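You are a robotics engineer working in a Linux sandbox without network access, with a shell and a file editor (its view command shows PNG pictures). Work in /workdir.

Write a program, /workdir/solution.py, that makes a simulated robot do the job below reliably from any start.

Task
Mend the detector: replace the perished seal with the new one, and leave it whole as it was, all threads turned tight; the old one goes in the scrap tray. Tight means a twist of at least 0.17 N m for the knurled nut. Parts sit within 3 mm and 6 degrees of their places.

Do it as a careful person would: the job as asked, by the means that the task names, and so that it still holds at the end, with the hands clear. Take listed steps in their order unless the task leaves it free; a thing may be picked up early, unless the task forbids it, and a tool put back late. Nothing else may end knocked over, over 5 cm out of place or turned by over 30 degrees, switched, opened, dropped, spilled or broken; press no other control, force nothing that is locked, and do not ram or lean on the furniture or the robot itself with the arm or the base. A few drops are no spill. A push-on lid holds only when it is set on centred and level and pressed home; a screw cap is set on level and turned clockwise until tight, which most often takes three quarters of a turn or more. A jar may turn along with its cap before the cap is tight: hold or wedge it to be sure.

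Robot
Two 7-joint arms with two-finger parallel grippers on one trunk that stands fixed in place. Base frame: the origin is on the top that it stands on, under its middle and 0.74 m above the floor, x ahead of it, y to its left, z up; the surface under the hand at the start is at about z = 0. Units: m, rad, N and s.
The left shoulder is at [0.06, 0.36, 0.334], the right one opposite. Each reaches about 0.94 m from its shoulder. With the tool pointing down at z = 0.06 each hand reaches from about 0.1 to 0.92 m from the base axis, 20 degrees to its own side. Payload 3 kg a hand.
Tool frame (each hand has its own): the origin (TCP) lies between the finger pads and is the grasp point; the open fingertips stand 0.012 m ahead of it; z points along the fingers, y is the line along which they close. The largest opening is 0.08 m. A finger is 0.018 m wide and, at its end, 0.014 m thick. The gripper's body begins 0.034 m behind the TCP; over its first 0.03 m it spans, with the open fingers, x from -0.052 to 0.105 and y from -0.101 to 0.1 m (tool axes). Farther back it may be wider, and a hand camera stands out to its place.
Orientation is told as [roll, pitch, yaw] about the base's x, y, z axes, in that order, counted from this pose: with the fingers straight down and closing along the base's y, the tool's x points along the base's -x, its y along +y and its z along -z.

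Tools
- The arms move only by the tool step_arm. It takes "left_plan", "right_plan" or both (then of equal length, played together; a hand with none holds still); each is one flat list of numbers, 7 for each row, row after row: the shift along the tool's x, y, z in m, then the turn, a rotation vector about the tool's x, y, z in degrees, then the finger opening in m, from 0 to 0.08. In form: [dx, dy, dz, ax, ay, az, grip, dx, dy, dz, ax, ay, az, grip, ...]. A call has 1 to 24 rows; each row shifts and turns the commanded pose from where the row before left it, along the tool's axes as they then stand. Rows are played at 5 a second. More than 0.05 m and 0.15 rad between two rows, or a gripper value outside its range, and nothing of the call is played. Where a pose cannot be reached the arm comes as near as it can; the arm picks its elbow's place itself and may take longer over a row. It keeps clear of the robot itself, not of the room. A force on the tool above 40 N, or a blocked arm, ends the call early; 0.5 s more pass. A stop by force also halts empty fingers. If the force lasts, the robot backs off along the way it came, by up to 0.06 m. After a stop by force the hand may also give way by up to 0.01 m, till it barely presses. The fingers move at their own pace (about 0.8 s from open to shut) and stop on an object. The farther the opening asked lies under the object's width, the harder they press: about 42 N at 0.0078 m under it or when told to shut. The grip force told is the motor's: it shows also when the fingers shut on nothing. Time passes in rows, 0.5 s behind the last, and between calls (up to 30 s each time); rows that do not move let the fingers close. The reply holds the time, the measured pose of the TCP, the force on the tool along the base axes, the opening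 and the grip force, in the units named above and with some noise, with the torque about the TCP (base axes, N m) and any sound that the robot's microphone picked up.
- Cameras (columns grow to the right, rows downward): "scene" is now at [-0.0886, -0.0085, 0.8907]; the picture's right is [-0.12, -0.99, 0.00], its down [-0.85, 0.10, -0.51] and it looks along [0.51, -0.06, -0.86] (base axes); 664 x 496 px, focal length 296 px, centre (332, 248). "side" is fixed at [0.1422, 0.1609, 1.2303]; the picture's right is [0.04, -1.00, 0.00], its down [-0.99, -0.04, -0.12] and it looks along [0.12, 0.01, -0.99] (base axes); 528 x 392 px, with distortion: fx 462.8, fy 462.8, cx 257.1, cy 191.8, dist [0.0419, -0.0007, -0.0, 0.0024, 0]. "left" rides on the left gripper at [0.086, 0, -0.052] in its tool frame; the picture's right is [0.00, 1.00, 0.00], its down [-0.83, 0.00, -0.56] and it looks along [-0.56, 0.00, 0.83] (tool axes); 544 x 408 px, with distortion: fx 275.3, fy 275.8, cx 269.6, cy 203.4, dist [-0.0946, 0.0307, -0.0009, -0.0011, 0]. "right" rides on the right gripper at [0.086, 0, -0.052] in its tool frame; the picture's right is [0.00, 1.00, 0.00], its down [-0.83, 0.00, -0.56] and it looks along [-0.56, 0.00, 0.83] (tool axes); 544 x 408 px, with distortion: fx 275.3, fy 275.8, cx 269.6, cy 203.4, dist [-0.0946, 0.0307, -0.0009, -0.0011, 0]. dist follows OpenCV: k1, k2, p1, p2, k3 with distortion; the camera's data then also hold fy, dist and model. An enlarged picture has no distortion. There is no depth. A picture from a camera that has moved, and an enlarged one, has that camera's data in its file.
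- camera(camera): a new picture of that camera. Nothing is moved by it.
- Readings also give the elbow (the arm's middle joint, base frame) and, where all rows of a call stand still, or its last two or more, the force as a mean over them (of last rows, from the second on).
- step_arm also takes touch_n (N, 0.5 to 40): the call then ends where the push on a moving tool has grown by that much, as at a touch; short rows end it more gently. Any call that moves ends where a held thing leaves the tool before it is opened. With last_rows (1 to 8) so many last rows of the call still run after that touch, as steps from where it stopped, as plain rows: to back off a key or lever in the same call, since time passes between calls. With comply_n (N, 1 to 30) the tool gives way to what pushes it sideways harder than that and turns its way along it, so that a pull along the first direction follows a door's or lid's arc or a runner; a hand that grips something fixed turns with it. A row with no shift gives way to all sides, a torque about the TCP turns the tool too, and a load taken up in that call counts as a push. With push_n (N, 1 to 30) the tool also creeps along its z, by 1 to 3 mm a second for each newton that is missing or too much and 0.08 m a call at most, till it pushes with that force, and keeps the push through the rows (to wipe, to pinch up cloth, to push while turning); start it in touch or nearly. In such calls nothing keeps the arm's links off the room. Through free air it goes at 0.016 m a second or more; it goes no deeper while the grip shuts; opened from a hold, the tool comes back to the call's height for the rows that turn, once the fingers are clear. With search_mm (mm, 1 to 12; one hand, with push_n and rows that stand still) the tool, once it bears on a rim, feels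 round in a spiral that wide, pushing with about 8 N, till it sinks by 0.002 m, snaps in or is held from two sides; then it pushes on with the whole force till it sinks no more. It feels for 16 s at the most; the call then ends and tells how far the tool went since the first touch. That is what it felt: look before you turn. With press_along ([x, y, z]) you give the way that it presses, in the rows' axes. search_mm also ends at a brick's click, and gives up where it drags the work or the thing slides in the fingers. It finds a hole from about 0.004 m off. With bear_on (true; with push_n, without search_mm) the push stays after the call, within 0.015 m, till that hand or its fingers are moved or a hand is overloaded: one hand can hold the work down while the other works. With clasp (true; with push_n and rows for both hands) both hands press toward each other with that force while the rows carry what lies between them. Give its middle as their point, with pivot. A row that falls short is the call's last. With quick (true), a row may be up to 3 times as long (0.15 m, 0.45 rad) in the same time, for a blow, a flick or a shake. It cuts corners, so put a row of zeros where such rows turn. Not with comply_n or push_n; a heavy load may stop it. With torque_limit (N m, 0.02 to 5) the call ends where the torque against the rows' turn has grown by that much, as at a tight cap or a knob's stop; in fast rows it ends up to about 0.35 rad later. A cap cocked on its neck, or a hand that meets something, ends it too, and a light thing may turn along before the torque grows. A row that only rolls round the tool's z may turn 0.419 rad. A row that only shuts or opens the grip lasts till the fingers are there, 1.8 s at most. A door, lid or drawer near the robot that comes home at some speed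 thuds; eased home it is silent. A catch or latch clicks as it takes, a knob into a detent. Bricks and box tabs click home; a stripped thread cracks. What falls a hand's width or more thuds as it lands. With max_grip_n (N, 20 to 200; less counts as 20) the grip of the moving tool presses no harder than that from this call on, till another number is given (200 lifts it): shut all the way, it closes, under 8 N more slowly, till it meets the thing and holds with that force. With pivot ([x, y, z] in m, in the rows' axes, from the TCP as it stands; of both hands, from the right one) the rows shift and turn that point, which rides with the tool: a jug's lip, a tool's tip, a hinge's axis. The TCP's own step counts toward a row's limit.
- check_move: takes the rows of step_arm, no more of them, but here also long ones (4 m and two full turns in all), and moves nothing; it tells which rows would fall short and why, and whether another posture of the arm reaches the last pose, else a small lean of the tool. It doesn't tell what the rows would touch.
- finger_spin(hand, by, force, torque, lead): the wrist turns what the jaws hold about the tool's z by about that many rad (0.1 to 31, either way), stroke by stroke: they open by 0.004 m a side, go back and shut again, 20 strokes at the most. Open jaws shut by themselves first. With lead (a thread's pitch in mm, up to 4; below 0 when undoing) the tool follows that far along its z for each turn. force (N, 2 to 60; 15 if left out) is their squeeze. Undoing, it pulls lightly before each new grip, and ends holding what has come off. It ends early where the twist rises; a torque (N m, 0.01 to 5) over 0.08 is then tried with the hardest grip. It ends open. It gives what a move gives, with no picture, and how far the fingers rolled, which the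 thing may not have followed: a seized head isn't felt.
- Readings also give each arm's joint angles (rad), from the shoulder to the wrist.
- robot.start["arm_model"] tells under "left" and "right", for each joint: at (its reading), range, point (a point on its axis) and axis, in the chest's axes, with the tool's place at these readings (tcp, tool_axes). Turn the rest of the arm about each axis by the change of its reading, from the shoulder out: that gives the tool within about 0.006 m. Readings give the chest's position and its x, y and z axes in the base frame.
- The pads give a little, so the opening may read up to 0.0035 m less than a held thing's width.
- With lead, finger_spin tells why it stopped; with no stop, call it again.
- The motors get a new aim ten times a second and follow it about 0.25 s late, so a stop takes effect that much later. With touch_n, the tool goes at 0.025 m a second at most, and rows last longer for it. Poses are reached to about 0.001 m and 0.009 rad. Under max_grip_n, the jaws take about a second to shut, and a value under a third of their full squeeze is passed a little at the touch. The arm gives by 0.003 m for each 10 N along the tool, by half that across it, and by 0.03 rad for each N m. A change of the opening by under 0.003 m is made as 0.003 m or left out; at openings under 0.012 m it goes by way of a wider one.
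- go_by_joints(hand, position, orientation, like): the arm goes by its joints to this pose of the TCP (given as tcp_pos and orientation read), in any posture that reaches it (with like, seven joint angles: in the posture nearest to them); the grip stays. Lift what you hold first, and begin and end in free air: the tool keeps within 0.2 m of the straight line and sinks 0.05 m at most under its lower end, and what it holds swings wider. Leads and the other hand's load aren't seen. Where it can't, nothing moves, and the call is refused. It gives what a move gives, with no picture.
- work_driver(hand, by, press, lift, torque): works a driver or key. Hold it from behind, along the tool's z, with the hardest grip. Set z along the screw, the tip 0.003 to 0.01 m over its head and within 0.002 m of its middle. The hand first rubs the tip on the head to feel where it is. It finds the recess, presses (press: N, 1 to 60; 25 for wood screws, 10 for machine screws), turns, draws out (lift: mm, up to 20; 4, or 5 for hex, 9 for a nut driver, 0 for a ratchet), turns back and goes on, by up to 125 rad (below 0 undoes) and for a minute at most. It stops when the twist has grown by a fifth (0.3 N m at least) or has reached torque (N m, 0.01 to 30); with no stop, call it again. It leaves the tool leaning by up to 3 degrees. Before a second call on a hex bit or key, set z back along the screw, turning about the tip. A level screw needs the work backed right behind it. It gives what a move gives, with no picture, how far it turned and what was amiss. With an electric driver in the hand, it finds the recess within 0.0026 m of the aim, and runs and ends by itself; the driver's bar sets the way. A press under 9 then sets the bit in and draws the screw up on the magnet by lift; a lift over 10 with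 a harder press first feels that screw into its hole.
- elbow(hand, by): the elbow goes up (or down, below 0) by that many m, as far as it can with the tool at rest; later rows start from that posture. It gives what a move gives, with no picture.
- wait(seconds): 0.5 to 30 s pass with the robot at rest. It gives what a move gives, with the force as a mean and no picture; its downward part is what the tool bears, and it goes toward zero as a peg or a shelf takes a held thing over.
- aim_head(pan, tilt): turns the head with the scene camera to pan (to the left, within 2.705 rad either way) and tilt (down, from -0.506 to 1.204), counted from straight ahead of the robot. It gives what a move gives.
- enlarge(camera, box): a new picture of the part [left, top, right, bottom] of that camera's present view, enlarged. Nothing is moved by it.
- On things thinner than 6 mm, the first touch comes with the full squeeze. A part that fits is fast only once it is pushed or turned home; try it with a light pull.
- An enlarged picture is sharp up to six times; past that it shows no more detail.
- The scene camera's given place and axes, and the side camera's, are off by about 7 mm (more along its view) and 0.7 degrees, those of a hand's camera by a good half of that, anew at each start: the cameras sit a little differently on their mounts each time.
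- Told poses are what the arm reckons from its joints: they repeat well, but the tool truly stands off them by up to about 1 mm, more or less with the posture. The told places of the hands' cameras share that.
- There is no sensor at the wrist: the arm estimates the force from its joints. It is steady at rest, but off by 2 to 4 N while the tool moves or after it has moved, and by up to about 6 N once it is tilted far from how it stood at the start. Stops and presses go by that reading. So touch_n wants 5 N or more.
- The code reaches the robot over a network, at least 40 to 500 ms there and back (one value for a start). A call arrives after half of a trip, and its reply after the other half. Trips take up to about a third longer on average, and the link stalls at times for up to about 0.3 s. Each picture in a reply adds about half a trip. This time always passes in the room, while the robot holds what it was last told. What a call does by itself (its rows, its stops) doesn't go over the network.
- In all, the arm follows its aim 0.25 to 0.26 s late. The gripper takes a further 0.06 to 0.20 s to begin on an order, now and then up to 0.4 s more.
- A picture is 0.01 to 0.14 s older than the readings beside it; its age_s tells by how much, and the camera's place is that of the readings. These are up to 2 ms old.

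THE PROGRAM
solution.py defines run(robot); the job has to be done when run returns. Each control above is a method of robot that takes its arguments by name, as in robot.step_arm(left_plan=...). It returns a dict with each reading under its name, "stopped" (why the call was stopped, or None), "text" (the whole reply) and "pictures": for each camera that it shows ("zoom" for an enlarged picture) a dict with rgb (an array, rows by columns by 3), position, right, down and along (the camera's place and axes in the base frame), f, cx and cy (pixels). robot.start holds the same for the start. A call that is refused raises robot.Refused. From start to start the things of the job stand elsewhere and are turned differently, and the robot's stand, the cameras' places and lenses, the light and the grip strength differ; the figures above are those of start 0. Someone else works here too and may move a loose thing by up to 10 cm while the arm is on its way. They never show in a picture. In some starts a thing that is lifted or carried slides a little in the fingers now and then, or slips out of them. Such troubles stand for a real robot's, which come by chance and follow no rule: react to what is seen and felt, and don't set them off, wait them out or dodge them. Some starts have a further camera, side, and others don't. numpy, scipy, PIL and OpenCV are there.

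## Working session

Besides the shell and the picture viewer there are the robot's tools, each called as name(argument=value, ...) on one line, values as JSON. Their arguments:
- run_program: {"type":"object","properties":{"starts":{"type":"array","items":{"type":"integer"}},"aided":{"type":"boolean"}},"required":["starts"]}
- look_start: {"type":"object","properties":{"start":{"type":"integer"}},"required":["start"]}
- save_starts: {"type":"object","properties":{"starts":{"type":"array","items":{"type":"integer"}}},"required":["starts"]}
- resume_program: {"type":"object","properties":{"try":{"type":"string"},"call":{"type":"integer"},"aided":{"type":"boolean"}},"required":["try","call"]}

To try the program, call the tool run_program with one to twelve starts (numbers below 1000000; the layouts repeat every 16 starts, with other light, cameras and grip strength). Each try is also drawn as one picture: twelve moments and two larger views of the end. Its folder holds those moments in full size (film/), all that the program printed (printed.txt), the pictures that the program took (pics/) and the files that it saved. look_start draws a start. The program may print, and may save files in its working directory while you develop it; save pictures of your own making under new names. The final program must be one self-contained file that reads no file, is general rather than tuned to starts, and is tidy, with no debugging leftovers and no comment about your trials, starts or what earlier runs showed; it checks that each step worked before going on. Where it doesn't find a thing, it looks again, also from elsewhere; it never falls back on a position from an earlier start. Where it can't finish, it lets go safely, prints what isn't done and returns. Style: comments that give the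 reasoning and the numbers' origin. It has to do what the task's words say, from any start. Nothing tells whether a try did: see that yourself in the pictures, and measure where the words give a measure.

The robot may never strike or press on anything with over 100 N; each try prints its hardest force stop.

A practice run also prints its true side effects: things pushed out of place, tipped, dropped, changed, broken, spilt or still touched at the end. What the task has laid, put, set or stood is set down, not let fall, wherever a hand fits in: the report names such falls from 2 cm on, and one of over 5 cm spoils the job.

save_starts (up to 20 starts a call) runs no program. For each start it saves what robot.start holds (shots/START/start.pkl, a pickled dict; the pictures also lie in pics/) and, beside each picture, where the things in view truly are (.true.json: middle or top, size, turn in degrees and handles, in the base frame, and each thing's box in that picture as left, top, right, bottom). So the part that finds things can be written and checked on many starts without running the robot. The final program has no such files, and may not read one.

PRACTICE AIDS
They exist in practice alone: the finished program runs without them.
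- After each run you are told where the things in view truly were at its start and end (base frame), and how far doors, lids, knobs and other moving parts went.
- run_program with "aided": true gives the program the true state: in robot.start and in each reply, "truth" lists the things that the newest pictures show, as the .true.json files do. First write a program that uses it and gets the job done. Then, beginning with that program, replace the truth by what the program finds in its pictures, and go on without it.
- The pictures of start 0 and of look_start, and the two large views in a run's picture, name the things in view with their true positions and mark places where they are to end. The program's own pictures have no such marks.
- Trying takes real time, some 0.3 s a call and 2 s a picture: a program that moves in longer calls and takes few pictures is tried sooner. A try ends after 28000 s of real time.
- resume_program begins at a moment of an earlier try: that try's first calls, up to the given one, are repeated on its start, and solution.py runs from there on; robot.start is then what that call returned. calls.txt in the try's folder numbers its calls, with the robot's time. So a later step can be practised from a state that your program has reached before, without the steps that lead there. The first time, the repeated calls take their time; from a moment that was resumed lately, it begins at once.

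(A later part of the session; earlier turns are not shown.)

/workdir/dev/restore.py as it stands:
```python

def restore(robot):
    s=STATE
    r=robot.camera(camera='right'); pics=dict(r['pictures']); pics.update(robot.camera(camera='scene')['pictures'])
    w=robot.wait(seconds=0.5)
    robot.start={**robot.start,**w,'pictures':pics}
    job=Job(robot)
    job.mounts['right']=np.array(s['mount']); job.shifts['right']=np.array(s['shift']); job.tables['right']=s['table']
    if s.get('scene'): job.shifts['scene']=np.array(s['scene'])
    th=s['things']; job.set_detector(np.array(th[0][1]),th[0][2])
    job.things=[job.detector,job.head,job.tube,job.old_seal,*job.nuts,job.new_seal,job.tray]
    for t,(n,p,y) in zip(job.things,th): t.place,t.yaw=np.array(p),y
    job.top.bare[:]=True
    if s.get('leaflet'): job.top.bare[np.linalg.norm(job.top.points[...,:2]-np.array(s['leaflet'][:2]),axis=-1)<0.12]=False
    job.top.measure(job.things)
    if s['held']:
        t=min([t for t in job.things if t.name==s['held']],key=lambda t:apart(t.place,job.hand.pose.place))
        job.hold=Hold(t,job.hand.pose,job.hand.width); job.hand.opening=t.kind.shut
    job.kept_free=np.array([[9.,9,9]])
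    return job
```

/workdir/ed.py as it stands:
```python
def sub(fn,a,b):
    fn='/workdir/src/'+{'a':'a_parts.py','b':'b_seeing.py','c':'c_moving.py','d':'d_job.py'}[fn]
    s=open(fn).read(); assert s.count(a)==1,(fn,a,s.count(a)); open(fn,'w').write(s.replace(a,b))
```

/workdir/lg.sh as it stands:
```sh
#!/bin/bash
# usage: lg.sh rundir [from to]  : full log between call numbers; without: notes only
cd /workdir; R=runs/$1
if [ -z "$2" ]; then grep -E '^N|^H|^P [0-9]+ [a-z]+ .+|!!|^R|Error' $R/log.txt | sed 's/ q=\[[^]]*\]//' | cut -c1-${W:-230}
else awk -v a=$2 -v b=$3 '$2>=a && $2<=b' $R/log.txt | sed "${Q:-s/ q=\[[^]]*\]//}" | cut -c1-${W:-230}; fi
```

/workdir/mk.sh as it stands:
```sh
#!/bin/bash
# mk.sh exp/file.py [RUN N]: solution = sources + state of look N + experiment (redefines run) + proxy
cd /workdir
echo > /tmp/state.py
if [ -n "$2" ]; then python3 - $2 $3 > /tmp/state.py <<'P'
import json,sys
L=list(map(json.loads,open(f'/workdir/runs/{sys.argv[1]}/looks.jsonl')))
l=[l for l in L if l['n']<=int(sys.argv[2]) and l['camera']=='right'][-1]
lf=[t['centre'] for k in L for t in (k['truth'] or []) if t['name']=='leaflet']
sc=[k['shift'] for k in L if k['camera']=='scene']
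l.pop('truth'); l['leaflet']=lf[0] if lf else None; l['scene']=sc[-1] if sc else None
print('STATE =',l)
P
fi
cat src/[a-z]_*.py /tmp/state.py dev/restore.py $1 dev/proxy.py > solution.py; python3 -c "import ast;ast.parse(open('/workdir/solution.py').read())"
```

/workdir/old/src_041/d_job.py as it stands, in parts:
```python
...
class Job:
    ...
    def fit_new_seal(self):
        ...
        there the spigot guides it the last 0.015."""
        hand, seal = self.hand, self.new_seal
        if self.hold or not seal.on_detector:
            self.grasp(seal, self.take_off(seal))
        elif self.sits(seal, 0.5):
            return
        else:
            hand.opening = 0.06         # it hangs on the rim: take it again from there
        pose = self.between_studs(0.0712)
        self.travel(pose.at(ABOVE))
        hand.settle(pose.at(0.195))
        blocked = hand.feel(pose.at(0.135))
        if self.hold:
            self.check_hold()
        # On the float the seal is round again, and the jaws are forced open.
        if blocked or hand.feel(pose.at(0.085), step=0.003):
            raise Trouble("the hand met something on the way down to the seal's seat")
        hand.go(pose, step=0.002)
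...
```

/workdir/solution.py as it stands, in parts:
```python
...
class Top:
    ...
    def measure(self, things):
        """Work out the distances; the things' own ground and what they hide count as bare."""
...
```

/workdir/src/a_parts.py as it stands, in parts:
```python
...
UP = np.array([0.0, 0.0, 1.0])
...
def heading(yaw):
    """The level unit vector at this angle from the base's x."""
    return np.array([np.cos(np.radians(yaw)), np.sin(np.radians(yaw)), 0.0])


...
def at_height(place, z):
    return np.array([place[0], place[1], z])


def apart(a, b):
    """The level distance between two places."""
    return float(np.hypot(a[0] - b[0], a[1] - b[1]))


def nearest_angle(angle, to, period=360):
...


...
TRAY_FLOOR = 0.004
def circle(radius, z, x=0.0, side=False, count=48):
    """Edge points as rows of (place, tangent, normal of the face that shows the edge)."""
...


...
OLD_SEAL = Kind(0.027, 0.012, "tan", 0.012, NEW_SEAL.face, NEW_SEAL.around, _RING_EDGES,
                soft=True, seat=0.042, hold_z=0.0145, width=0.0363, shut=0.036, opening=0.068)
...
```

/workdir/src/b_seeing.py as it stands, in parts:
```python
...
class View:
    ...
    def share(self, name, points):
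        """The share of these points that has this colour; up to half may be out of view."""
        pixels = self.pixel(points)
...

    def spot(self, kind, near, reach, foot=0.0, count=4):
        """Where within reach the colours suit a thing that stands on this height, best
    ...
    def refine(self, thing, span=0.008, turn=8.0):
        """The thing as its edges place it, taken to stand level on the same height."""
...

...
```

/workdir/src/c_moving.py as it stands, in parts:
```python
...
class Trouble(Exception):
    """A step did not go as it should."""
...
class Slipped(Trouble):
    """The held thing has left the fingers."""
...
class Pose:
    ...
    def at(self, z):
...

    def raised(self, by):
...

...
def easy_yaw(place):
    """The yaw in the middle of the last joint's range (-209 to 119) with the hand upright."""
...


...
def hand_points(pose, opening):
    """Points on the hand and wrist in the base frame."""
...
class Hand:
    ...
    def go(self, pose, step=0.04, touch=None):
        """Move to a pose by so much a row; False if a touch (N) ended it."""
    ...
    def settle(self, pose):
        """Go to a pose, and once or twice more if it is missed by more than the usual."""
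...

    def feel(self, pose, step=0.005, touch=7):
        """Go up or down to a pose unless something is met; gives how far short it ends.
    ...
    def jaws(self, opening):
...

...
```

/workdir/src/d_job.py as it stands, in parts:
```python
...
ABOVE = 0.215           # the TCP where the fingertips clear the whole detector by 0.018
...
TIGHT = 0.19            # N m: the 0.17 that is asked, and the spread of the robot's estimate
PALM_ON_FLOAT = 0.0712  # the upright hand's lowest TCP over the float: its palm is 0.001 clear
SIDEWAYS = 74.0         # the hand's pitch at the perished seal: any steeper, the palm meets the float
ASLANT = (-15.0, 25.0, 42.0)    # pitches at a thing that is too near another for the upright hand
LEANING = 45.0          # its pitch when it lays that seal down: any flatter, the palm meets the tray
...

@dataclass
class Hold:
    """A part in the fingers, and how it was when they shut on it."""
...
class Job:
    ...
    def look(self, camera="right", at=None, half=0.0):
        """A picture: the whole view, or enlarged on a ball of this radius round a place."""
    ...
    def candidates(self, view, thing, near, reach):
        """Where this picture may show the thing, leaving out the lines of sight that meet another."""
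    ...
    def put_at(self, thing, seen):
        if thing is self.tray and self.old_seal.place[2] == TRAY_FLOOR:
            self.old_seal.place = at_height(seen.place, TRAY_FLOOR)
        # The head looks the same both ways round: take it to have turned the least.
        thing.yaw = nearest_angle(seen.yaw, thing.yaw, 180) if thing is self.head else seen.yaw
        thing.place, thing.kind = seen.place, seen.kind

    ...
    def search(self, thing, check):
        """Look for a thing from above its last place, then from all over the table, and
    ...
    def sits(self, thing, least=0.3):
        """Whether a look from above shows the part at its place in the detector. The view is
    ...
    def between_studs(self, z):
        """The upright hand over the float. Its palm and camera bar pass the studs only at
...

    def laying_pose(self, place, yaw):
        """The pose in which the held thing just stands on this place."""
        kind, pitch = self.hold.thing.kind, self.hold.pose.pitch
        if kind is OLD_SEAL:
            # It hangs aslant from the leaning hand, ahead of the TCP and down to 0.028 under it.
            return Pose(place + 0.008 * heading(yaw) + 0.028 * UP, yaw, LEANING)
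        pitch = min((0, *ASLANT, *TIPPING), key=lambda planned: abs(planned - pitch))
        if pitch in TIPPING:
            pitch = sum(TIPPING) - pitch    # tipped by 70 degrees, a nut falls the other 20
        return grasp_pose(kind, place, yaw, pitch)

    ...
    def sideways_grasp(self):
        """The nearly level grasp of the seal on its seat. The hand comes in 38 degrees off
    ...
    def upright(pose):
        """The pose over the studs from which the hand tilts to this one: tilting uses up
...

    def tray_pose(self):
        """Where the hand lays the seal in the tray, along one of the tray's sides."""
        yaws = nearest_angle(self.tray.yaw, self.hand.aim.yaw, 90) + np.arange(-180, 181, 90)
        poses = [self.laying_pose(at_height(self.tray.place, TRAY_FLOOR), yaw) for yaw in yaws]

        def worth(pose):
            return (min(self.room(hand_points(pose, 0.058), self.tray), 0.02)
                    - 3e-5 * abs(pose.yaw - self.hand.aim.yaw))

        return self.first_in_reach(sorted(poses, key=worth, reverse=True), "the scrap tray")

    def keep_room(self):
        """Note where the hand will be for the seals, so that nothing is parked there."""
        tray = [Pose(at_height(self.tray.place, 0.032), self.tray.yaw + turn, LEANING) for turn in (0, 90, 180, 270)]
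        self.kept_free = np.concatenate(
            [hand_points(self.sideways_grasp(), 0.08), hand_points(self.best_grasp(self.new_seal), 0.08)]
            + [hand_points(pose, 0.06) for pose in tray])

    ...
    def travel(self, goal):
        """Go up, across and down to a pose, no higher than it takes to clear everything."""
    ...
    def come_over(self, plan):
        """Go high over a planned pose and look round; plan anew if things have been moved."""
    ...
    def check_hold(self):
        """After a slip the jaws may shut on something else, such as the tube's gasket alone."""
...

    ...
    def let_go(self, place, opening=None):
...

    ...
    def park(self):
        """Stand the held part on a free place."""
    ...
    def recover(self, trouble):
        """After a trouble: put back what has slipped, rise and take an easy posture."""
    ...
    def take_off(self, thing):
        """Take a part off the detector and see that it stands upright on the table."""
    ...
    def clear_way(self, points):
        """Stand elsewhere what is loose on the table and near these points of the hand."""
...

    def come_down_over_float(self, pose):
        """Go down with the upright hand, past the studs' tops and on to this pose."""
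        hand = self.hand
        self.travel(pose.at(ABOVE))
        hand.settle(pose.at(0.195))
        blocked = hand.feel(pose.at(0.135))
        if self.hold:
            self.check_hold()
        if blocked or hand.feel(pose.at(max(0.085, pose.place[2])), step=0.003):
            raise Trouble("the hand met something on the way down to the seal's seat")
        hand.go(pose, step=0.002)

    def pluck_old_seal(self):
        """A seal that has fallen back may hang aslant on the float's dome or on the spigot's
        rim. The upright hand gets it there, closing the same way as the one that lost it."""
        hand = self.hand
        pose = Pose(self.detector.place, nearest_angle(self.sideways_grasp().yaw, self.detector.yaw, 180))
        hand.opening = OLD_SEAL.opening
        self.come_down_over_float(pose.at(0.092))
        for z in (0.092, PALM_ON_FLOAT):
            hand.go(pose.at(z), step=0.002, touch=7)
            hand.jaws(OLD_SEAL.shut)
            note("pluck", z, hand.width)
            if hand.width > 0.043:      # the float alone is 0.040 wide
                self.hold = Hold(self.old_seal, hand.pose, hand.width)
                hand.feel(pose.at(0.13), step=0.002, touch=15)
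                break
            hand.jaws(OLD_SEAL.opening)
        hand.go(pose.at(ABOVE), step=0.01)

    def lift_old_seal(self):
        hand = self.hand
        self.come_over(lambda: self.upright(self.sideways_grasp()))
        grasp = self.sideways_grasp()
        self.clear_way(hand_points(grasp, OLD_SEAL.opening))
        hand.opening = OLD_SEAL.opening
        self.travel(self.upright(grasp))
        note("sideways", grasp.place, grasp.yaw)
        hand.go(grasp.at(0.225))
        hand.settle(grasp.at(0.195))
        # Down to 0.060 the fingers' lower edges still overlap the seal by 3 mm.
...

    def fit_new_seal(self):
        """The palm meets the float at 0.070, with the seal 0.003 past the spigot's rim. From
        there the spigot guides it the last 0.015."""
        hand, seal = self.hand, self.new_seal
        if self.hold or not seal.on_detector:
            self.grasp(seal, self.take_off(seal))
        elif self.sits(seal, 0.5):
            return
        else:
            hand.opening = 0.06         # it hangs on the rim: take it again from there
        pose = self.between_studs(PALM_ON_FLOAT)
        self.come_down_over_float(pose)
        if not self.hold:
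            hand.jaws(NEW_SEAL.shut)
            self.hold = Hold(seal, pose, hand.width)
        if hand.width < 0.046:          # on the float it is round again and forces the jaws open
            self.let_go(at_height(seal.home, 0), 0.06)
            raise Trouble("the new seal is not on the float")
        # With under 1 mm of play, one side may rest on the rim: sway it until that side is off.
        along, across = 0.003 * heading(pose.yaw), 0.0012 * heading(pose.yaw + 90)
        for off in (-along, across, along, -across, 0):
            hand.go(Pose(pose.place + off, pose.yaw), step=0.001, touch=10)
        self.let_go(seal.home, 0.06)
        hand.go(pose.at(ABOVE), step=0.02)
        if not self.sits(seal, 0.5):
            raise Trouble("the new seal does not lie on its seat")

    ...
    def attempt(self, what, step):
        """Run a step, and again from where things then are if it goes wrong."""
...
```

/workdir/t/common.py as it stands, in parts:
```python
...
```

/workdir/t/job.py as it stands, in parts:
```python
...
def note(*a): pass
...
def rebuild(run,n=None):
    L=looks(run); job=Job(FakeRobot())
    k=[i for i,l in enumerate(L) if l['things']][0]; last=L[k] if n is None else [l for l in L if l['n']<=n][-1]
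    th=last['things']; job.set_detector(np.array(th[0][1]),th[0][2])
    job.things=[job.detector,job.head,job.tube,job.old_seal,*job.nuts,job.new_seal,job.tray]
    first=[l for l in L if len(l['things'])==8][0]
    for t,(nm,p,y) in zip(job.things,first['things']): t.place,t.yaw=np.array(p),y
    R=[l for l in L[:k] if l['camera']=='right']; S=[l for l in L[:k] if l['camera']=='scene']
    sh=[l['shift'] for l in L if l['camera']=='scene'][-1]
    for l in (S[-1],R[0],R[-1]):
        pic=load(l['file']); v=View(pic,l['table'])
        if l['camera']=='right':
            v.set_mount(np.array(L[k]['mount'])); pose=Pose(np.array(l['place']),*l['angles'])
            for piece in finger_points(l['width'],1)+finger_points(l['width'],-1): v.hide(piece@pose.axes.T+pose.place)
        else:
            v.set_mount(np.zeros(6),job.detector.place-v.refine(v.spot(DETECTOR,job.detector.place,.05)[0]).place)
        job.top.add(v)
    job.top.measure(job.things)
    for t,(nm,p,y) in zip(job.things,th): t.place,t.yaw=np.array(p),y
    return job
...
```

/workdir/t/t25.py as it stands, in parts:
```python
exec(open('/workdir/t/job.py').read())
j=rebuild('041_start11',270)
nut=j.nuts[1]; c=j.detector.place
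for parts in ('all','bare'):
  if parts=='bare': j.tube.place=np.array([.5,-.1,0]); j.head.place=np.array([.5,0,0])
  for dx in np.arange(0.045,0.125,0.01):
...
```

```bash
cd /workdir && ./lg.sh 045_start25 | grep -v worth | cut -c1-260 | head -70; ./lg.sh 045_start25 10 45 | grep -v worth
```

```text
P 1 right float[135 140 73] seal[167 -24 6] tube[334 -86 40] gasket[334 -86 82] head[386 15 21]y-116 nut[285 15 8] nut[284 91 8] old[133 138 60]t23 tray[166 -179 4]y-68 lever[622 1012 281] tray[166 -179 11]y-68
N 5 t=374.5 STEP
N 14 t=389.9 pluck 0.092 0.0363
N 17 t=399.9 pluck 0.0712 0.0406
P 23 right float[133 137 74]t10 old[132 137 60]t28
N 25 t=410.8 sideways [0.1424 0.1307 0.0552] -52.03
N 33 t=429.4 TROUBLE the perished seal does not come up
P 34 right float[134 139 73]t1 old[133 138 60]t26
H 34 perished seal [7.8 1.3 0.9] tilt 26 w 48.8
N 39 t=443.2 STEP
N 48 t=458.2 pluck 0.092 0.0359
N 51 t=468.0 pluck 0.0712 0.0406
P 57 right float[133 138 74]t10 old[132 137 60]t28
N 59 t=478.9 sideways [0.1424 0.1307 0.0552] -52.03
N 66 t=496.7 TROUBLE the perished seal does not come up
P 67 right float[134 139 73] old[133 138 60]t25
H 67 perished seal [7.4 1.4 0.5] tilt 25 w 48.8
N 72 t=510.6 STEP
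N 81 t=525.9 pluck 0.092 0.0359
N 84 t=535.7 pluck 0.0712 0.041
P 90 right float[133 138 74]t8 old[132 136 61]t25
N 92 t=546.5 sideways [0.1424 0.1307 0.0552] -52.03
N 99 t=563.9 TROUBLE the perished seal does not come up
P 100 right float[135 140 73] old[133 139 61]t23
H 100 perished seal [8.9 1.6 1.0] tilt 23 w 48.8
N 105 t=578.0 STEP
N 114 t=592.9 pluck 0.092 0.0355
N 117 t=602.5 pluck 0.0712 0.0406
P 123 right float[133 138 74]t9 old[131 138 61]t29
N 125 t=613.4 sideways [0.1424 0.1307 0.0552] -52.03
N 132 t=635.6 TROUBLE the perished seal does not come up
P 133 right float[135 140 73]t2 old[133 139 60]t24
H 133 perished seal [7.7 1.6 2.1] tilt 24 w 48.8
m 140 t=652.9 7 [166.5 -179.5 260.9] [0.3 0.2 104.4] F[-1.3 -1.1 -0.4] Mz=0.11 w=67.9 gf=0.2   !! ['right hand out of reach, approached as far as the arm can: row 4 (row 4: joint 2, 4 at its end (1 is at the shoulder); short by 0.
N 140 t=652.9 TROUBLE a pose was out of reach
P 141 right old[132 139 60]t24
m 145 t=662.0 9 [136.3 141.3 123.9] [-0.1 -0.4 90.1] F[-0.7 0.4 -0.3] Mz=0.00 w=67.9 gf=0.0  !! stopped in row 9 (right hand): the force on the tool passed its limit at 40 N (the readings are from after the stop); the commanded po
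N 145 t=662.0 TROUBLE stopped in row 9 (right hand): the force on the tool passed its limit at 40 N (the readings are from after the stop); the commanded pose is now the measured one
N 149 t=670.1 STEP scrap
N 155 t=676.1 sideways [0.1424 0.1307 0.0552] -52.03
N 162 t=693.8 TROUBLE the perished seal does not come up
P 163 right float[135 140 73] old[133 139 60]t23
H 163 perished seal [7.7 1.7 1.4] tilt 23 w 48.4
N 168 t=707.8 STEP scrap
N 179 t=724.4 pluck 0.092 0.0363
N 182 t=734.0 pluck 0.0712 0.0413
P 188 right float[133 140 73]t2 old[132 139 60]t27
N 190 t=745.0 sideways [0.1424 0.1307 0.0552] -52.03
N 198 t=767.9 TROUBLE the perished seal does not come up
P 199 right float[134 140 73] old[133 139 60]t23
H 199 perished seal [7.5 1.5 2.0] tilt 23 w 48.4
N 204 t=781.9 STEP scrap
N 213 t=796.9 pluck 0.092 0.0363
N 216 t=806.7 pluck 0.0712 0.0406
P 222 right float[132 139 74]t10 old[130 138 62]t25
N 224 t=817.6 sideways [0.1424 0.1307 0.0552] -52.03
N 231 t=839.4 TROUBLE the perished seal does not come up
P 232 right float[134 140 73] old[133 140 60]t23
H 232 perished seal [7.9 2.4 2.9] tilt 23 w 48.4
N 237 t=853.6 STEP scrap
N 247 t=869.1 pluck 0.092 0.0363
N 250 t=878.9 pluck 0.0712 0.0413
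P 256 right float[133 139 74]t6 old[131 138 61]t25
N 258 t=889.8 sideways [0.1424 0.1307 0.0552] -52.03
N 266 t=912.6 TROUBLE the perished seal does not come up
P 267 right float[135 140 73] old[133 140 60]t22
H 267 perished seal [7.8 2.1 2.3] tilt 22 w 48.4
N 272 t=926.6 STEP scrap
N 281 t=941.5 pluck 0.092 0.0363
N 284 t=951.2 pluck 0.0712 0.0413
m 10 t=383.3 13 [135.3 140.1 135.4] [-0.1 0.0 127.8] F[-0.3 0.0 -0.9] Mz=0.08 w=68.3 gf=0.0 {'touch_n': 7}  
m 11 t=387.0 15 [135.2 140.7 92.4] [-0.1 0.0 127.8] F[0.3 1.6 -0.5] Mz=0.00 w=68.3 gf=0.1 {'touch_n': 7}  
m 12 t=387.8 1 [135.2 140.7 92.5] [-0.1 0.0 127.9] F[0.5 1.6 -0.4] Mz=-0.01 w=68.3 gf=0.1   
m 13 t=388.7 1 [135.3 140.2 91.7] [-0.1 0.0 127.9] F[0.3 2.0 -0.5] Mz=0.04 w=68.3 gf=0.0 {'touch_n': 7}  
m 14 t=389.9 1 [135.0 140.3 91.8] [0.1 -0.3 127.9] F[0.2 2.1 -1.0] Mz=0.12 w=36.3 gf=0.1   
N 14 t=389.9 pluck 0.092 0.0363
m 15 t=391.2 1 [135.0 140.3 91.7] [0.1 -0.2 127.9] F[0.1 2.1 -1.0] Mz=0.12 w=68.3 gf=0.1   
m 16 t=394.1 11 [135.0 139.9 71.2] [0.1 -0.2 127.9] F[0.3 1.1 -0.4] Mz=0.10 w=68.3 gf=0.1 {'touch_n': 7}  
m 17 t=399.9 1 [135.3 140.0 72.6] [0.2 -0.1 127.9] F[0.4 -0.2 3.9] Mz=0.13 w=40.6 gf=30.0   
N 17 t=399.9 pluck 0.0712 0.0406
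m 18 t=401.1 1 [135.4 139.9 71.8] [0.3 -0.1 127.9] F[0.1 1.7 0.4] Mz=0.08 w=68.3 gf=0.1   
m 19 t=404.8 15 [134.4 139.7 214.3] [0.2 -0.1 127.9] F[-0.6 1.2 -0.8] Mz=-0.03 w=68.3 gf=0.2   
m 21 t=405.8 1 [134.0 139.9 224.4] [0.2 -0.1 127.9] F[0.1 1.9 -1.3] Mz=-0.05 w=68.3 gf=0.1   
m 22 t=409.3 14 [141.8 130.6 223.8] [0.0 -0.3 18.1] F[-0.5 0.5 -1.5] Mz=0.04 w=68.3 gf=0.0   
P 23 right float[133 137 74]t10 old[132 137 60]t28
m 25 t=410.8 1 [142.8 130.9 225.8] [0.2 0.2 17.8] F[-0.7 0.4 -1.4] Mz=-0.01 w=68.3 gf=0.0   
N 25 t=410.8 sideways [0.1424 0.1307 0.0552] -52.03
m 26 t=415.1 18 [143.2 130.9 225.7] [-0.1 73.9 -52.2] F[-0.1 -0.2 -3.1] Mz=0.04 w=68.3 gf=0.1   
m 27 t=416.4 3 [142.3 131.0 195.0] [-0.3 74.0 -52.2] F[-0.8 0.2 -2.9] Mz=0.14 w=68.3 gf=0.0   
m 28 t=421.9 24 [141.9 130.6 79.9] [-0.3 74.0 -52.2] F[-0.7 -0.4 -2.5] Mz=-0.02 w=68.3 gf=0.1 {'touch_n': 7}  
m 29 t=422.7 1 [141.9 130.3 75.3] [-0.4 73.9 -52.4] F[-0.7 0.1 -2.6] Mz=0.00 w=68.3 gf=0.1 {'touch_n': 7}  
m 30 t=425.4 10 [142.3 130.4 55.8] [-0.4 73.9 -52.4] F[-0.6 -0.3 -1.3] Mz=0.11 w=68.3 gf=0.0 {'touch_n': 7}  
m 31 t=426.7 1 [138.8 128.3 54.8] [-3.0 74.0 -54.6] F[-7.3 -5.8 -0.7] Mz=0.01 w=49.1 gf=37.5   
m 32 t=427.9 9 [138.8 128.3 55.2] [-4.5 73.3 -56.2] F[-0.6 0.4 -1.9] Mz=0.02 w=48.8 gf=37.2 {'touch_n': 15} TOUCH 
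m 33 t=429.4 18 [138.8 128.3 55.3] [-5.3 73.3 -56.9] F[-0.6 0.3 -2.3] Mz=0.02 w=48.8 gf=37.6 {'touch_n': 15} TOUCH 
N 33 t=429.4 TROUBLE the perished seal does not come up
P 34 right float[134 139 73]t1 old[133 138 60]t26
H 34 perished seal [7.8 1.3 0.9] tilt 26 w 48.8
m 35 t=430.7 1 [138.8 128.2 55.3] [-2.8 73.6 -54.5] F[-0.6 -0.2 -2.3] Mz=-0.04 w=67.9 gf=0.0   
m 36 t=436.2 24 [138.3 127.5 175.0] [-1.8 73.9 -53.6] F[-0.3 0.1 -2.7] Mz=0.06 w=67.9 gf=0.0 {'touch_n': 15}  
m 37 t=438.4 8 [137.8 126.7 215.1] [-1.1 74.0 -52.6] F[-0.1 -2.1 -2.5] Mz=-0.07 w=67.9 gf=0.1 {'touch_n': 15}  
m 38 t=439.9 4 [137.7 125.7 360.7] [-1.2 73.9 -52.8] F[-1.2 -2.2 -1.7] Mz=-0.20 w=67.9 gf=0.1   
m 39 t=443.2 go_by_joints [350.3 -50.2 360.2] [-0.1 -0.1 91.8] F[-1.2 -1.1 -0.9] Mz=-0.02 w=67.9 gf=0.1   
N 39 t=443.2 STEP
m 41 t=445.7 8 [135.0 139.5 359.9] [0.2 0.0 128.0] F[-0.1 0.4 -1.2] Mz=-0.02 w=67.9 gf=0.0   
m 42 t=447.4 5 [134.8 139.5 215.2] [0.2 -0.1 127.9] F[-0.4 1.1 -1.5] Mz=-0.04 w=67.9 gf=0.0   
m 43 t=448.5 2 [134.5 139.9 195.0] [0.3 -0.1 127.9] F[-1.5 0.5 -1.3] Mz=-0.02 w=67.9 gf=0.0   
m 44 t=451.5 12 [134.5 140.2 135.0] [-0.1 0.2 128.0] F[-0.7 0.7 -1.0] Mz=0.09 w=67.9 gf=0.0 {'touch_n': 7}  
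m 45 t=455.2 15 [135.2 139.6 91.5] [-0.1 0.2 127.9] F[1.1 -0.3 -0.5] Mz=0.02 w=67.9 gf=0.2 {'touch_n': 7}  
```

```bash
cd /workdir && cat > /tmp/ed1.py <<'E'
from ed import sub
import re
s=open('/workdir/src/d_job.py').read()
a=s.index("    def come_down_over_float(self, pose):"); b=s.index("    def fit_new_seal(self):")
new='''    def come_down_over_float(self, pose):
        """Go down with the upright hand, past the studs' tops and on to this pose."""
        hand = self.hand
        self.travel(pose.at(ABOVE))
        hand.settle(pose.at(0.195))
        blocked = hand.feel(pose.at(0.135))
        if self.hold:
            self.check_hold()
        if blocked or hand.feel(pose.at(max(0.085, pose.place[2])), step=0.003):
            raise Trouble("the hand met something on the way down to the seal's seat")
        hand.go(pose, step=0.002)

    def pluck_old_seal(self):
        """A seal that has fallen back may hang aslant on the float's dome. The upright hand
        gets it there, closing the same way as the one that lost it; the dome passes between."""
        hand, yaw = self.hand, nearest_angle(self.sideways_grasp().yaw, self.detector.yaw, 180)
        pose = Pose(at_height(self.detector.place, 0.092), yaw)
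        hand.opening = OLD_SEAL.opening
        self.come_down_over_float(pose)
        hand.jaws(OLD_SEAL.shut)
        note("pluck", hand.width)
        if hand.grips:
            self.hold = Hold(self.old_seal, pose, hand.width)
        hand.go(pose.at(0.13), step=0.002)
        hand.go(pose.at(ABOVE), step=0.01)

    def lift_old_seal(self):
        hand = self.hand
        seated = not self.retries or self.sits(self.old_seal, 0.5)
        if not seated:
            self.pluck_old_seal()
            if self.hold:
                return
        self.come_over(lambda: self.upright(self.sideways_grasp()))
        grasp = self.sideways_grasp()
        self.clear_way(hand_points(grasp, OLD_SEAL.opening))
        if not seated and self.retries != 2:    # cocked on the spigot's rim, it is 0.007 higher
            grasp = grasp.raised(0.007)
        hand.opening = OLD_SEAL.opening
        self.travel(self.upright(grasp))
        note("sideways", grasp.place, grasp.yaw)
        hand.go(grasp.at(0.225))
        hand.settle(grasp.at(0.195))
        # Down to 0.060 the fingers' lower edges still overlap the seal by 3 mm.
        if hand.feel(grasp.at(0.075)) or hand.feel(grasp, step=0.002) > 0.0045:
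            raise Trouble("the hand met something on the way down to the perished seal")
        hand.jaws(OLD_SEAL.shut)
        if hand.width < 0.046:          # the bare spigot is 0.040 wide, the seal on it 0.051
            if self.retries > 1:
                self.old_seal.place = at_height(self.old_seal.place, 0)
            raise Trouble("the fingers did not get the perished seal")
        self.hold = Hold(self.old_seal, hand.pose, hand.width)
        if hand.feel(grasp.at(0.09), step=0.004, touch=15) or hand.width < 0.046:
            raise Slipped("the perished seal does not come up")
        hand.feel(grasp.at(0.13), step=0.002, touch=15)     # off the float it goes oval at once
        self.check_hold()
        hand.go(grasp.at(0.225), step=0.01)

    def see_tray(self, tray):
        view = self.look()
        found = [view.refine(c) for c in self.candidates(view, tray, tray.place, 0.15)]
        note("tray", tray.place, [(f.place, f.yaw, f.score) for f in found])
        if found:
            self.put_at(tray, found[0])
        return bool(found)

    def come_over_tray(self):
        """Bring the leaning hand over the tray, where a look from close by shows it."""
        for _ in range(3):
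            pose, expected = self.come_over(self.tray_pose), self.tray.place
            self.hand.go(pose.at(0.13), step=0.03)
            if not self.see_tray(self.tray):
                self.search(self.tray, self.see_tray)
            elif apart(self.tray.place, expected) < 0.012:
                return
        raise Trouble("the scrap tray is not where it was seen")

    def old_seal_in_tray(self):
        """Whether the seal is to be seen with the tray's floor all round it."""
        view = self.look()
        found = [view.refine(c) for c in view.spot(OLD_SEAL, self.tray.place, 0.12, TRAY_FLOOR)]
        note("in tray", [(f.place, f.score, view.share("grey", circle(0.035, 0)[:, 0] + f.place)) for f in found])
        found = [f for f in found if f.score > 0.4 and view.share("grey", circle(0.035, 0)[:, 0] + f.place) > 0.5]
        self.old_seal.place = found[0].place if found else at_height(self.old_seal.place, 0)
        return bool(found)

    def scrap_old_seal(self):
        hand, seal = self.hand, self.old_seal
        if self.hold and self.hold.thing is not seal:
            self.take_off(self.hold.thing)
        if not self.hold and seal.on_detector:
            self.lift_old_seal()
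        elif not self.hold:             # it has slipped on the way, maybe into the tray
            self.come_over_tray()
            if not self.old_seal_in_tray():
                self.grasp(seal, self.take_off(seal))
        if self.hold:
            self.check_hold()
            self.come_over_tray()
            pose = self.tray_pose()
            self.travel(pose.at(0.13))
            hand.go(pose.raised(0.028), step=0.02)
            self.check_hold()
            if hand.feel(pose, step=0.003) > 0.01:
                raise Trouble("the hand met something on the way down to the tray")
            self.let_go(at_height(self.tray.place, TRAY_FLOOR), 0.058)
            hand.go(pose.at(0.13), step=0.02)
            if not self.old_seal_in_tray():
                raise Trouble("the perished seal is not to be seen in the tray")
        # The hand is righted over the detector: near its own shoulder the arm has no room for it.
        self.travel(Pose(at_height(self.detector.place, 0.24), easy_yaw(self.detector.place) - 45))

'''
open('/workdir/src/d_job.py','w').write(s[:a]+new+s[b:])
sub('d','''@dataclass
class Hold:''','''def scrap_pose(place, yaw):
    """The leaning hand as it lays the perished seal here. That hangs aslant, ahead of the
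    TCP and down to 0.028 under it."""
    return Pose(place + 0.008 * heading(yaw) + 0.028 * UP, yaw, LEANING)


@dataclass
class Hold:''')
sub('d','''            # It hangs aslant from the leaning hand, ahead of the TCP and down to 0.028 under it.
            return Pose(place + 0.008 * heading(yaw) + 0.028 * UP, yaw, LEANING)
''','''            return scrap_pose(place, yaw)
''')
sub('d','''[self.laying_pose(at_height(self.tray.place, TRAY_FLOOR), yaw) for yaw in yaws]''','''[scrap_pose(at_height(self.tray.place, TRAY_FLOOR), yaw) for yaw in yaws]''')
sub('d','''[Pose(at_height(self.tray.place, 0.032), self.tray.yaw + turn, LEANING) for turn in (0, 90, 180, 270)]''','''[scrap_pose(self.tray.place, self.tray.yaw + turn) for turn in (0, 90, 180, 270)]''')
sub('d','''            self.old_seal.place = at_height(seen.place, TRAY_FLOOR)''','''            self.old_seal.place = self.old_seal.place + seen.place - thing.place''')
sub('d','''        pose = self.between_studs(PALM_ON_FLOAT)
''','''        pose = self.between_studs(0.0712)
''')
sub('d','''PALM_ON_FLOAT = 0.0712  # the upright hand's lowest TCP over the float: its palm is 0.001 clear
''','')
E
python3 /tmp/ed1.py
cat > exp/e8.py <<'E'
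def run(robot):
    job=restore(robot); job.hold=None; job.hand.opening=0.068; job.keep_room()
    s=job.old_seal
    for job.retries in range(1,5):
        try:
            note("STEP"); job.lift_old_seal(); job.check_hold(); break
        except Trouble as t:
            note("TROUBLE",t); job.look(); job.recover(t)
    # put it on the table and lose it
    if job.hold:
        job.park()
        job.hand.go(job.hand.pose.at(ABOVE))
        s.place=at_height(job.detector.place,0)
    job.attempt('scrap',job.scrap_old_seal)
E
./mk.sh exp/e8.py 041_start25 168
```

```text
(no output)
```

resume_program(try="041_start25", call=172, aided=true)

```text
start 25: the program crashed; ended at 435 s after 36 calls; force stops 1, the hardest at 57 N; side effects: fob seal old is still touched; detector leaflet is still touched; picture: runs/046_start25/film.png
truly, at the start (base frame, m): seal middle [0.167, -0.024, 0.006], turned -51.0 degrees; sight tube middle [0.135, 0.14, 0.094], turned -90.0 degrees; vent head middle [0.135, 0.14, 0.164], turned -90.0 degrees; knurled nut middle [0.135, 0.181, 0.163], turned -90.0 degrees; knurled nut middle [0.135, 0.099, 0.163], turned -90.0 degrees; perished seal middle [0.135, 0.14, 0.048], turned -90.0 degrees; scrap tray top [0.166, -0.179, 0.004], turned -68.0 degrees; leaflet middle [0.364, 0.443, 0.133], turned -107.0 degrees
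truly, at the end (base frame, m): detector float middle [0.136, 0.141, 0.073], turned -90.0 degrees; seal middle [0.167, -0.024, 0.006], turned -51.0 degrees; sight tube middle [0.334, -0.086, 0.04], turned -77.0 degrees; top gasket middle [0.334, -0.086, 0.082], turned -77.0 degrees; vent head middle [0.386, 0.015, 0.021], turned -116.0 degrees; knurled nut middle [0.285, 0.015, 0.008], turned 118.0 degrees; knurled nut middle [0.284, 0.091, 0.008], turned 120.0 degrees; perished seal middle [0.288, 0.195, 0.206], turned -51.0 degrees; scrap tray top [0.166, -0.179, 0.004], turned -68.0 degrees; leaflet middle [0.367, 0.444, 0.136], turned -107.0 degrees; door lever middle [0.622, 1.012, 0.281], turned to -0.0 degrees (shut 0.0, open 40.0); scrap tray middle [0.166, -0.179, 0.011], turned -68.0 degrees
truly, parts that move: door lever turns from 0 (shut) to 40 (open) degrees: -0 at the start, -0 to -0 on the way, -0 at the end
Traceback (most recent call last):
  File "solution.py", line 1685, in run
    try: _run(_Proxy(robot))
         ~~~~^^^^^^^^^^^^^^^
  File "solution.py", line 1627, in run
    job.park()
    ~~~~~~~~^^
  File "solution.py", line 1186, in park
    self.hand.go(pose.raised(0.04), step=0.03)
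    ~~~~~~~~~~~~^^^^^^^^^^^^^^^^^^^^^^^^^^^^^^
  File "solution.py", line 563, in go
    if self.play(self.rows([pose], step, 8.0), **({"touch_n": touch} if touch else {})):
       ~~~~~~~~~^^^^^^^^^^^^^^^^^^^^^^^^^^^^^^^^^^^^^^^^^^^^^^^^^^^^^^^^^^^^^^^^^^^^^^^
  File "solution.py", line 552, in play
    raise Trouble(stopped or "a pose was out of reach")
<run_path>.Trouble: stopped in row 3 (right hand): the force on the tool passed its limit at 57 N (the readings are from after the stop); the commanded pose is now the measured one
```

```bash
cd /workdir && ./lg.sh 046_start25 1 45 | grep -v worth
```

```text
P 1 right float[135 140 73] seal[167 -24 6] tube[334 -86 40] gasket[334 -86 82] head[386 15 21]y-116 nut[285 15 8] nut[284 91 8] old[133 138 60]t23 tray[166 -179 4]y-68 lever[622 1012 281] tray[166 -179 11]y-68
P 2 scene 
m 3 t=374.5 wait [350.9 -50.6 359.8] [0.0 0.1 91.9] F[0.1 0.8 -1.7] Mz=0.04 w=68.3 gf=0.1 {'seconds': 0.5}  
N 5 t=374.5 STEP
m 6 t=377.2 8 [134.2 140.9 360.8] [0.1 0.0 89.8] F[0.9 -1.0 -0.4] Mz=0.02 w=68.3 gf=0.1   
m 7 t=378.9 5 [134.6 140.4 214.0] [-0.2 0.1 90.3] F[-0.5 1.2 -0.5] Mz=0.07 w=68.3 gf=0.1   
P 8 right 
N 8 t=378.9 sits perished seal [4.6557 7.0515 0.    ] 0 0.3541 0.2309
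m 10 t=381.0 5 [136.2 140.1 214.7] [-0.2 0.1 128.1] F[0.0 1.3 -0.5] Mz=0.01 w=68.3 gf=0.1   
m 11 t=382.1 2 [134.4 140.2 195.0] [-0.2 0.1 128.1] F[-0.2 1.5 -0.4] Mz=0.04 w=68.3 gf=0.1   
m 12 t=385.3 13 [135.5 139.8 135.2] [0.3 -0.1 128.1] F[-0.8 0.7 -2.5] Mz=0.12 w=68.3 gf=0.0 {'touch_n': 7}  
m 13 t=389.0 15 [135.2 140.2 92.5] [0.2 -0.1 128.1] F[-0.2 0.4 -1.0] Mz=0.10 w=68.3 gf=0.1 {'touch_n': 7}  
m 14 t=389.8 1 [135.5 140.1 92.3] [-0.2 0.2 128.1] F[0.0 0.5 -1.4] Mz=0.13 w=68.3 gf=0.0   
m 15 t=391.1 1 [135.4 140.1 92.3] [-0.2 0.2 128.1] F[-0.1 0.5 -1.4] Mz=0.15 w=36.3 gf=0.1   
N 15 t=391.1 pluck 0.0363
m 16 t=395.5 19 [134.6 139.8 129.5] [-0.1 -0.3 128.1] F[0.6 0.3 -0.9] Mz=0.08 w=36.3 gf=0.1   
m 17 t=398.0 9 [135.0 139.8 214.8] [-0.1 -0.4 128.1] F[-0.2 0.3 -1.9] Mz=-0.11 w=36.3 gf=0.0   
m 19 t=399.1 1 [134.9 139.7 224.7] [-0.1 -0.3 128.1] F[-0.2 0.4 -1.5] Mz=-0.03 w=36.3 gf=0.1   
m 20 t=402.5 14 [142.1 131.1 224.7] [-0.1 -0.2 17.9] F[-0.3 1.7 -1.2] Mz=-0.05 w=36.3 gf=0.1   
P 21 right 
m 23 t=404.6 1 [142.1 131.1 224.6] [-0.1 -0.1 18.2] F[-0.3 1.6 -1.2] Mz=-0.06 w=68.3 gf=0.1   
N 23 t=404.6 sideways [0.1424 0.1307 0.0622] -52.03
m 24 t=409.0 19 [143.1 129.8 225.5] [0.6 74.2 -51.7] F[-1.1 -0.9 -2.8] Mz=-0.03 w=68.3 gf=0.1   
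m 25 t=410.3 3 [142.0 130.8 194.8] [0.7 74.2 -51.5] F[-0.5 -0.4 -2.4] Mz=0.23 w=68.3 gf=0.0   
m 26 t=415.7 24 [142.2 130.7 75.1] [0.6 74.2 -51.6] F[-0.8 0.5 -2.7] Mz=0.12 w=68.3 gf=0.0 {'touch_n': 7}  
m 27 t=417.8 7 [142.4 130.9 62.6] [0.6 74.1 -51.6] F[-0.2 0.7 -2.4] Mz=0.19 w=68.3 gf=0.0 {'touch_n': 7}  
m 28 t=419.0 1 [140.0 129.7 62.5] [-0.7 74.2 -52.4] F[-3.9 -2.3 -1.4] Mz=0.21 w=51.9 gf=38.4   
m 29 t=421.1 7 [144.4 131.1 90.4] [0.5 73.7 -51.8] F[-0.5 -1.1 -4.1] Mz=-0.03 w=51.9 gf=37.8 {'touch_n': 15}  
m 30 t=424.3 20 [142.9 130.8 116.3] [0.3 74.2 -52.0] F[-0.8 -0.3 -3.4] Mz=-0.12 w=34.7 gf=4.2 {'touch_n': 15} !! stopped in row 14 (right hand): the held thing left the tool; the commanded pose is now the measured one 
m 31 t=426.3 7 [143.1 131.0 129.6] [0.3 74.2 -52.0] F[-1.9 0.7 -3.5] Mz=-0.13 w=34.7 gf=4.8 {'touch_n': 15}  
m 32 t=429.0 10 [141.7 131.0 224.8] [-0.2 74.0 -52.2] F[-0.6 0.0 -4.5] Mz=0.02 w=34.7 gf=4.0   
m 34 t=432.9 13 [292.3 193.4 225.1] [-0.1 44.8 22.9] F[-0.1 -0.7 -0.6] Mz=0.08 w=34.7 gf=4.2   
P 35 right float[136 141 73] old[286 191 215]t26
H 35 perished seal [-2.3 0.3 3.4] tilt 26 w 34.7
N 35 t=432.9 park perished seal [0.2924 0.1932 0.028 ] 22.75
m 36 t=434.7 6 [295.0 196.8 210.9] [1.6 39.4 23.6] F[0.3 0.1 -5.8] Mz=0.13 w=34.7 gf=4.3  !! stopped in row 3 (right hand): the force on the tool passed its limit at 57 N (the readings are from after the stop); the commanded pose 
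```

View /workdir/runs/046_start25/film.png

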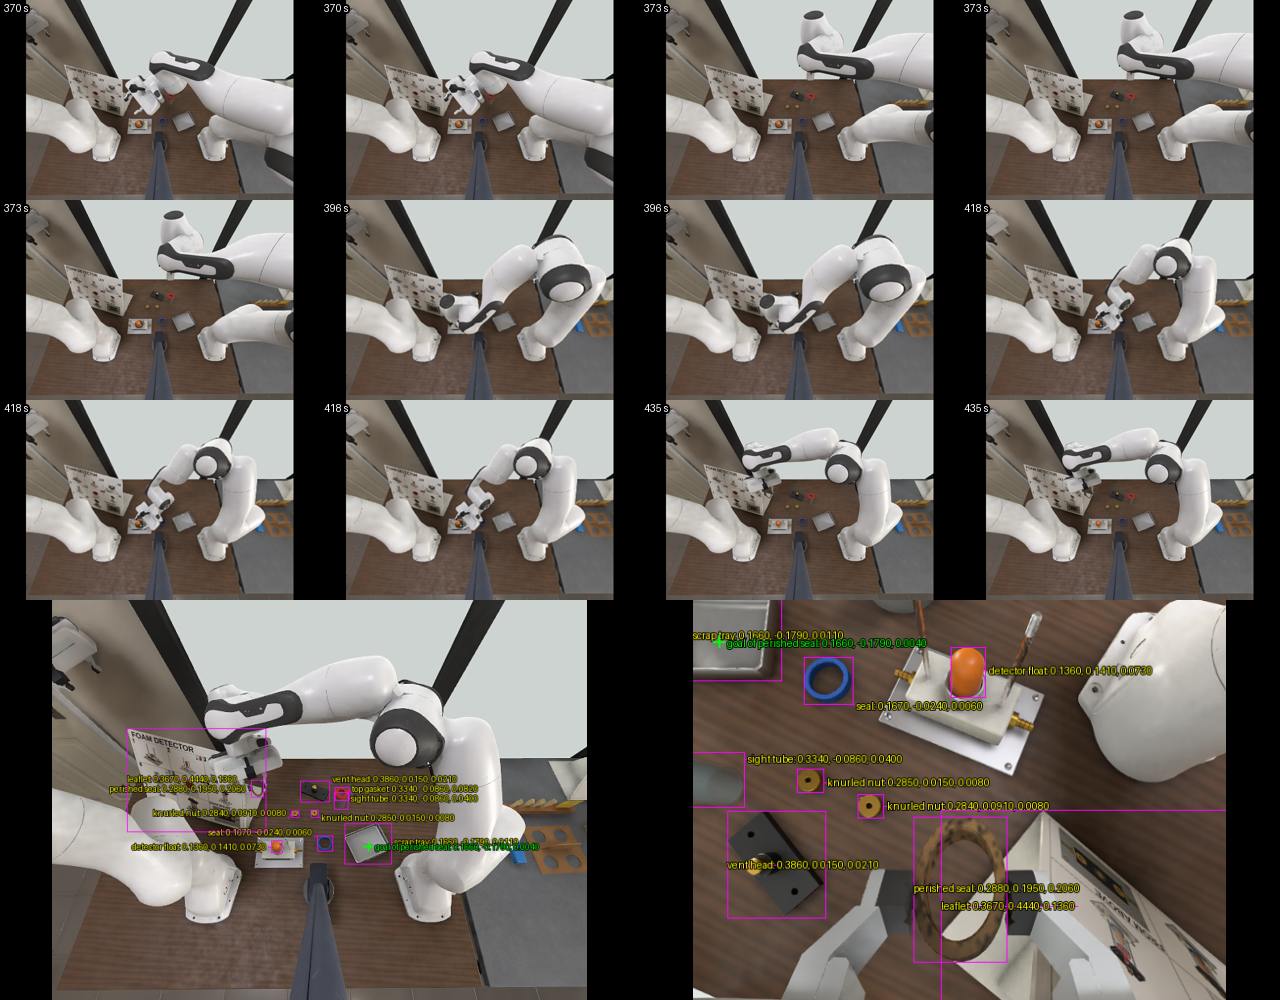

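```bash
cd /workdir && python3 - <<'E'
s=open('mk.sh').read()
s=s.replace("print('STATE =',l)","""exec(open('/workdir/t/job.py').read())
import zlib,base64
try: l['bare']=base64.b64encode(zlib.compress(rebuild(sys.argv[1]).top.bare.tobytes())).decode()
except Exception as e: print('# no map',repr(e))
print('STATE =',l)""").replace("python3 - $2 $3 >","cd /workdir; python3 - $2 $3 >")
open('mk.sh','w').write(s)
s=open('dev/restore.py').read()
s=s.replace("    job.top.measure(job.things)\n","""    if s.get('bare'):
        import zlib,base64
        job.top.bare=np.frombuffer(zlib.decompress(base64.b64decode(s['bare'])),bool).reshape(job.top.bare.shape).copy()
    job.top.measure(job.things)
""")
open('dev/restore.py','w').write(s)
E
./mk.sh exp/e8.py 041_start25 168; grep -c "no map" solution.py; grep -o "'bare': '.\{20\}" solution.py
```

```text
0
'bare': 'eJzt3YuSozgMBVD8/z89
```

resume_program(try="041_start25", call=172, aided=true)

```text
start 25: the program ran to its end; ended at 922 s after 287 calls; force stops 0; side effects: none; picture: runs/047_start25/film.png
truly, at the start (base frame, m): seal middle [0.167, -0.024, 0.006], turned -51.0 degrees; sight tube middle [0.135, 0.14, 0.094], turned -90.0 degrees; vent head middle [0.135, 0.14, 0.164], turned -90.0 degrees; knurled nut middle [0.135, 0.181, 0.163], turned -90.0 degrees; knurled nut middle [0.135, 0.099, 0.163], turned -90.0 degrees; perished seal middle [0.135, 0.14, 0.048], turned -90.0 degrees; scrap tray top [0.166, -0.179, 0.004], turned -68.0 degrees; leaflet middle [0.364, 0.443, 0.133], turned -107.0 degrees
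truly, at the end (base frame, m): detector float middle [0.136, 0.141, 0.073], turned -88.0 degrees; seal middle [0.167, -0.024, 0.006], turned -51.0 degrees; sight tube middle [0.334, -0.086, 0.04], turned -77.0 degrees; top gasket middle [0.334, -0.086, 0.082], turned -77.0 degrees; vent head middle [0.386, 0.015, 0.021], turned -116.0 degrees; knurled nut middle [0.285, 0.015, 0.008], turned 118.0 degrees; knurled nut middle [0.284, 0.091, 0.008], turned 120.0 degrees; perished seal middle [0.137, 0.142, 0.06], turned -134.0 degrees; scrap tray top [0.166, -0.179, 0.004], turned -68.0 degrees; door lever middle [0.622, 1.012, 0.281], turned to -0.0 degrees (shut 0.0, open 40.0); scrap tray middle [0.166, -0.179, 0.011], turned -68.0 degrees; leaflet middle [0.364, 0.443, 0.133], turned -107.0 degrees
truly, parts that move: door lever turns from 0 (shut) to 40 (open) degrees: -0 at the start, -0 to -0 on the way, -0 at the end
scrap: the perished seal does not come up
scrap: the perished seal does not come up
scrap: the perished seal does not come up
scrap: the perished seal does not come up
scrap: the perished seal does not come up
```

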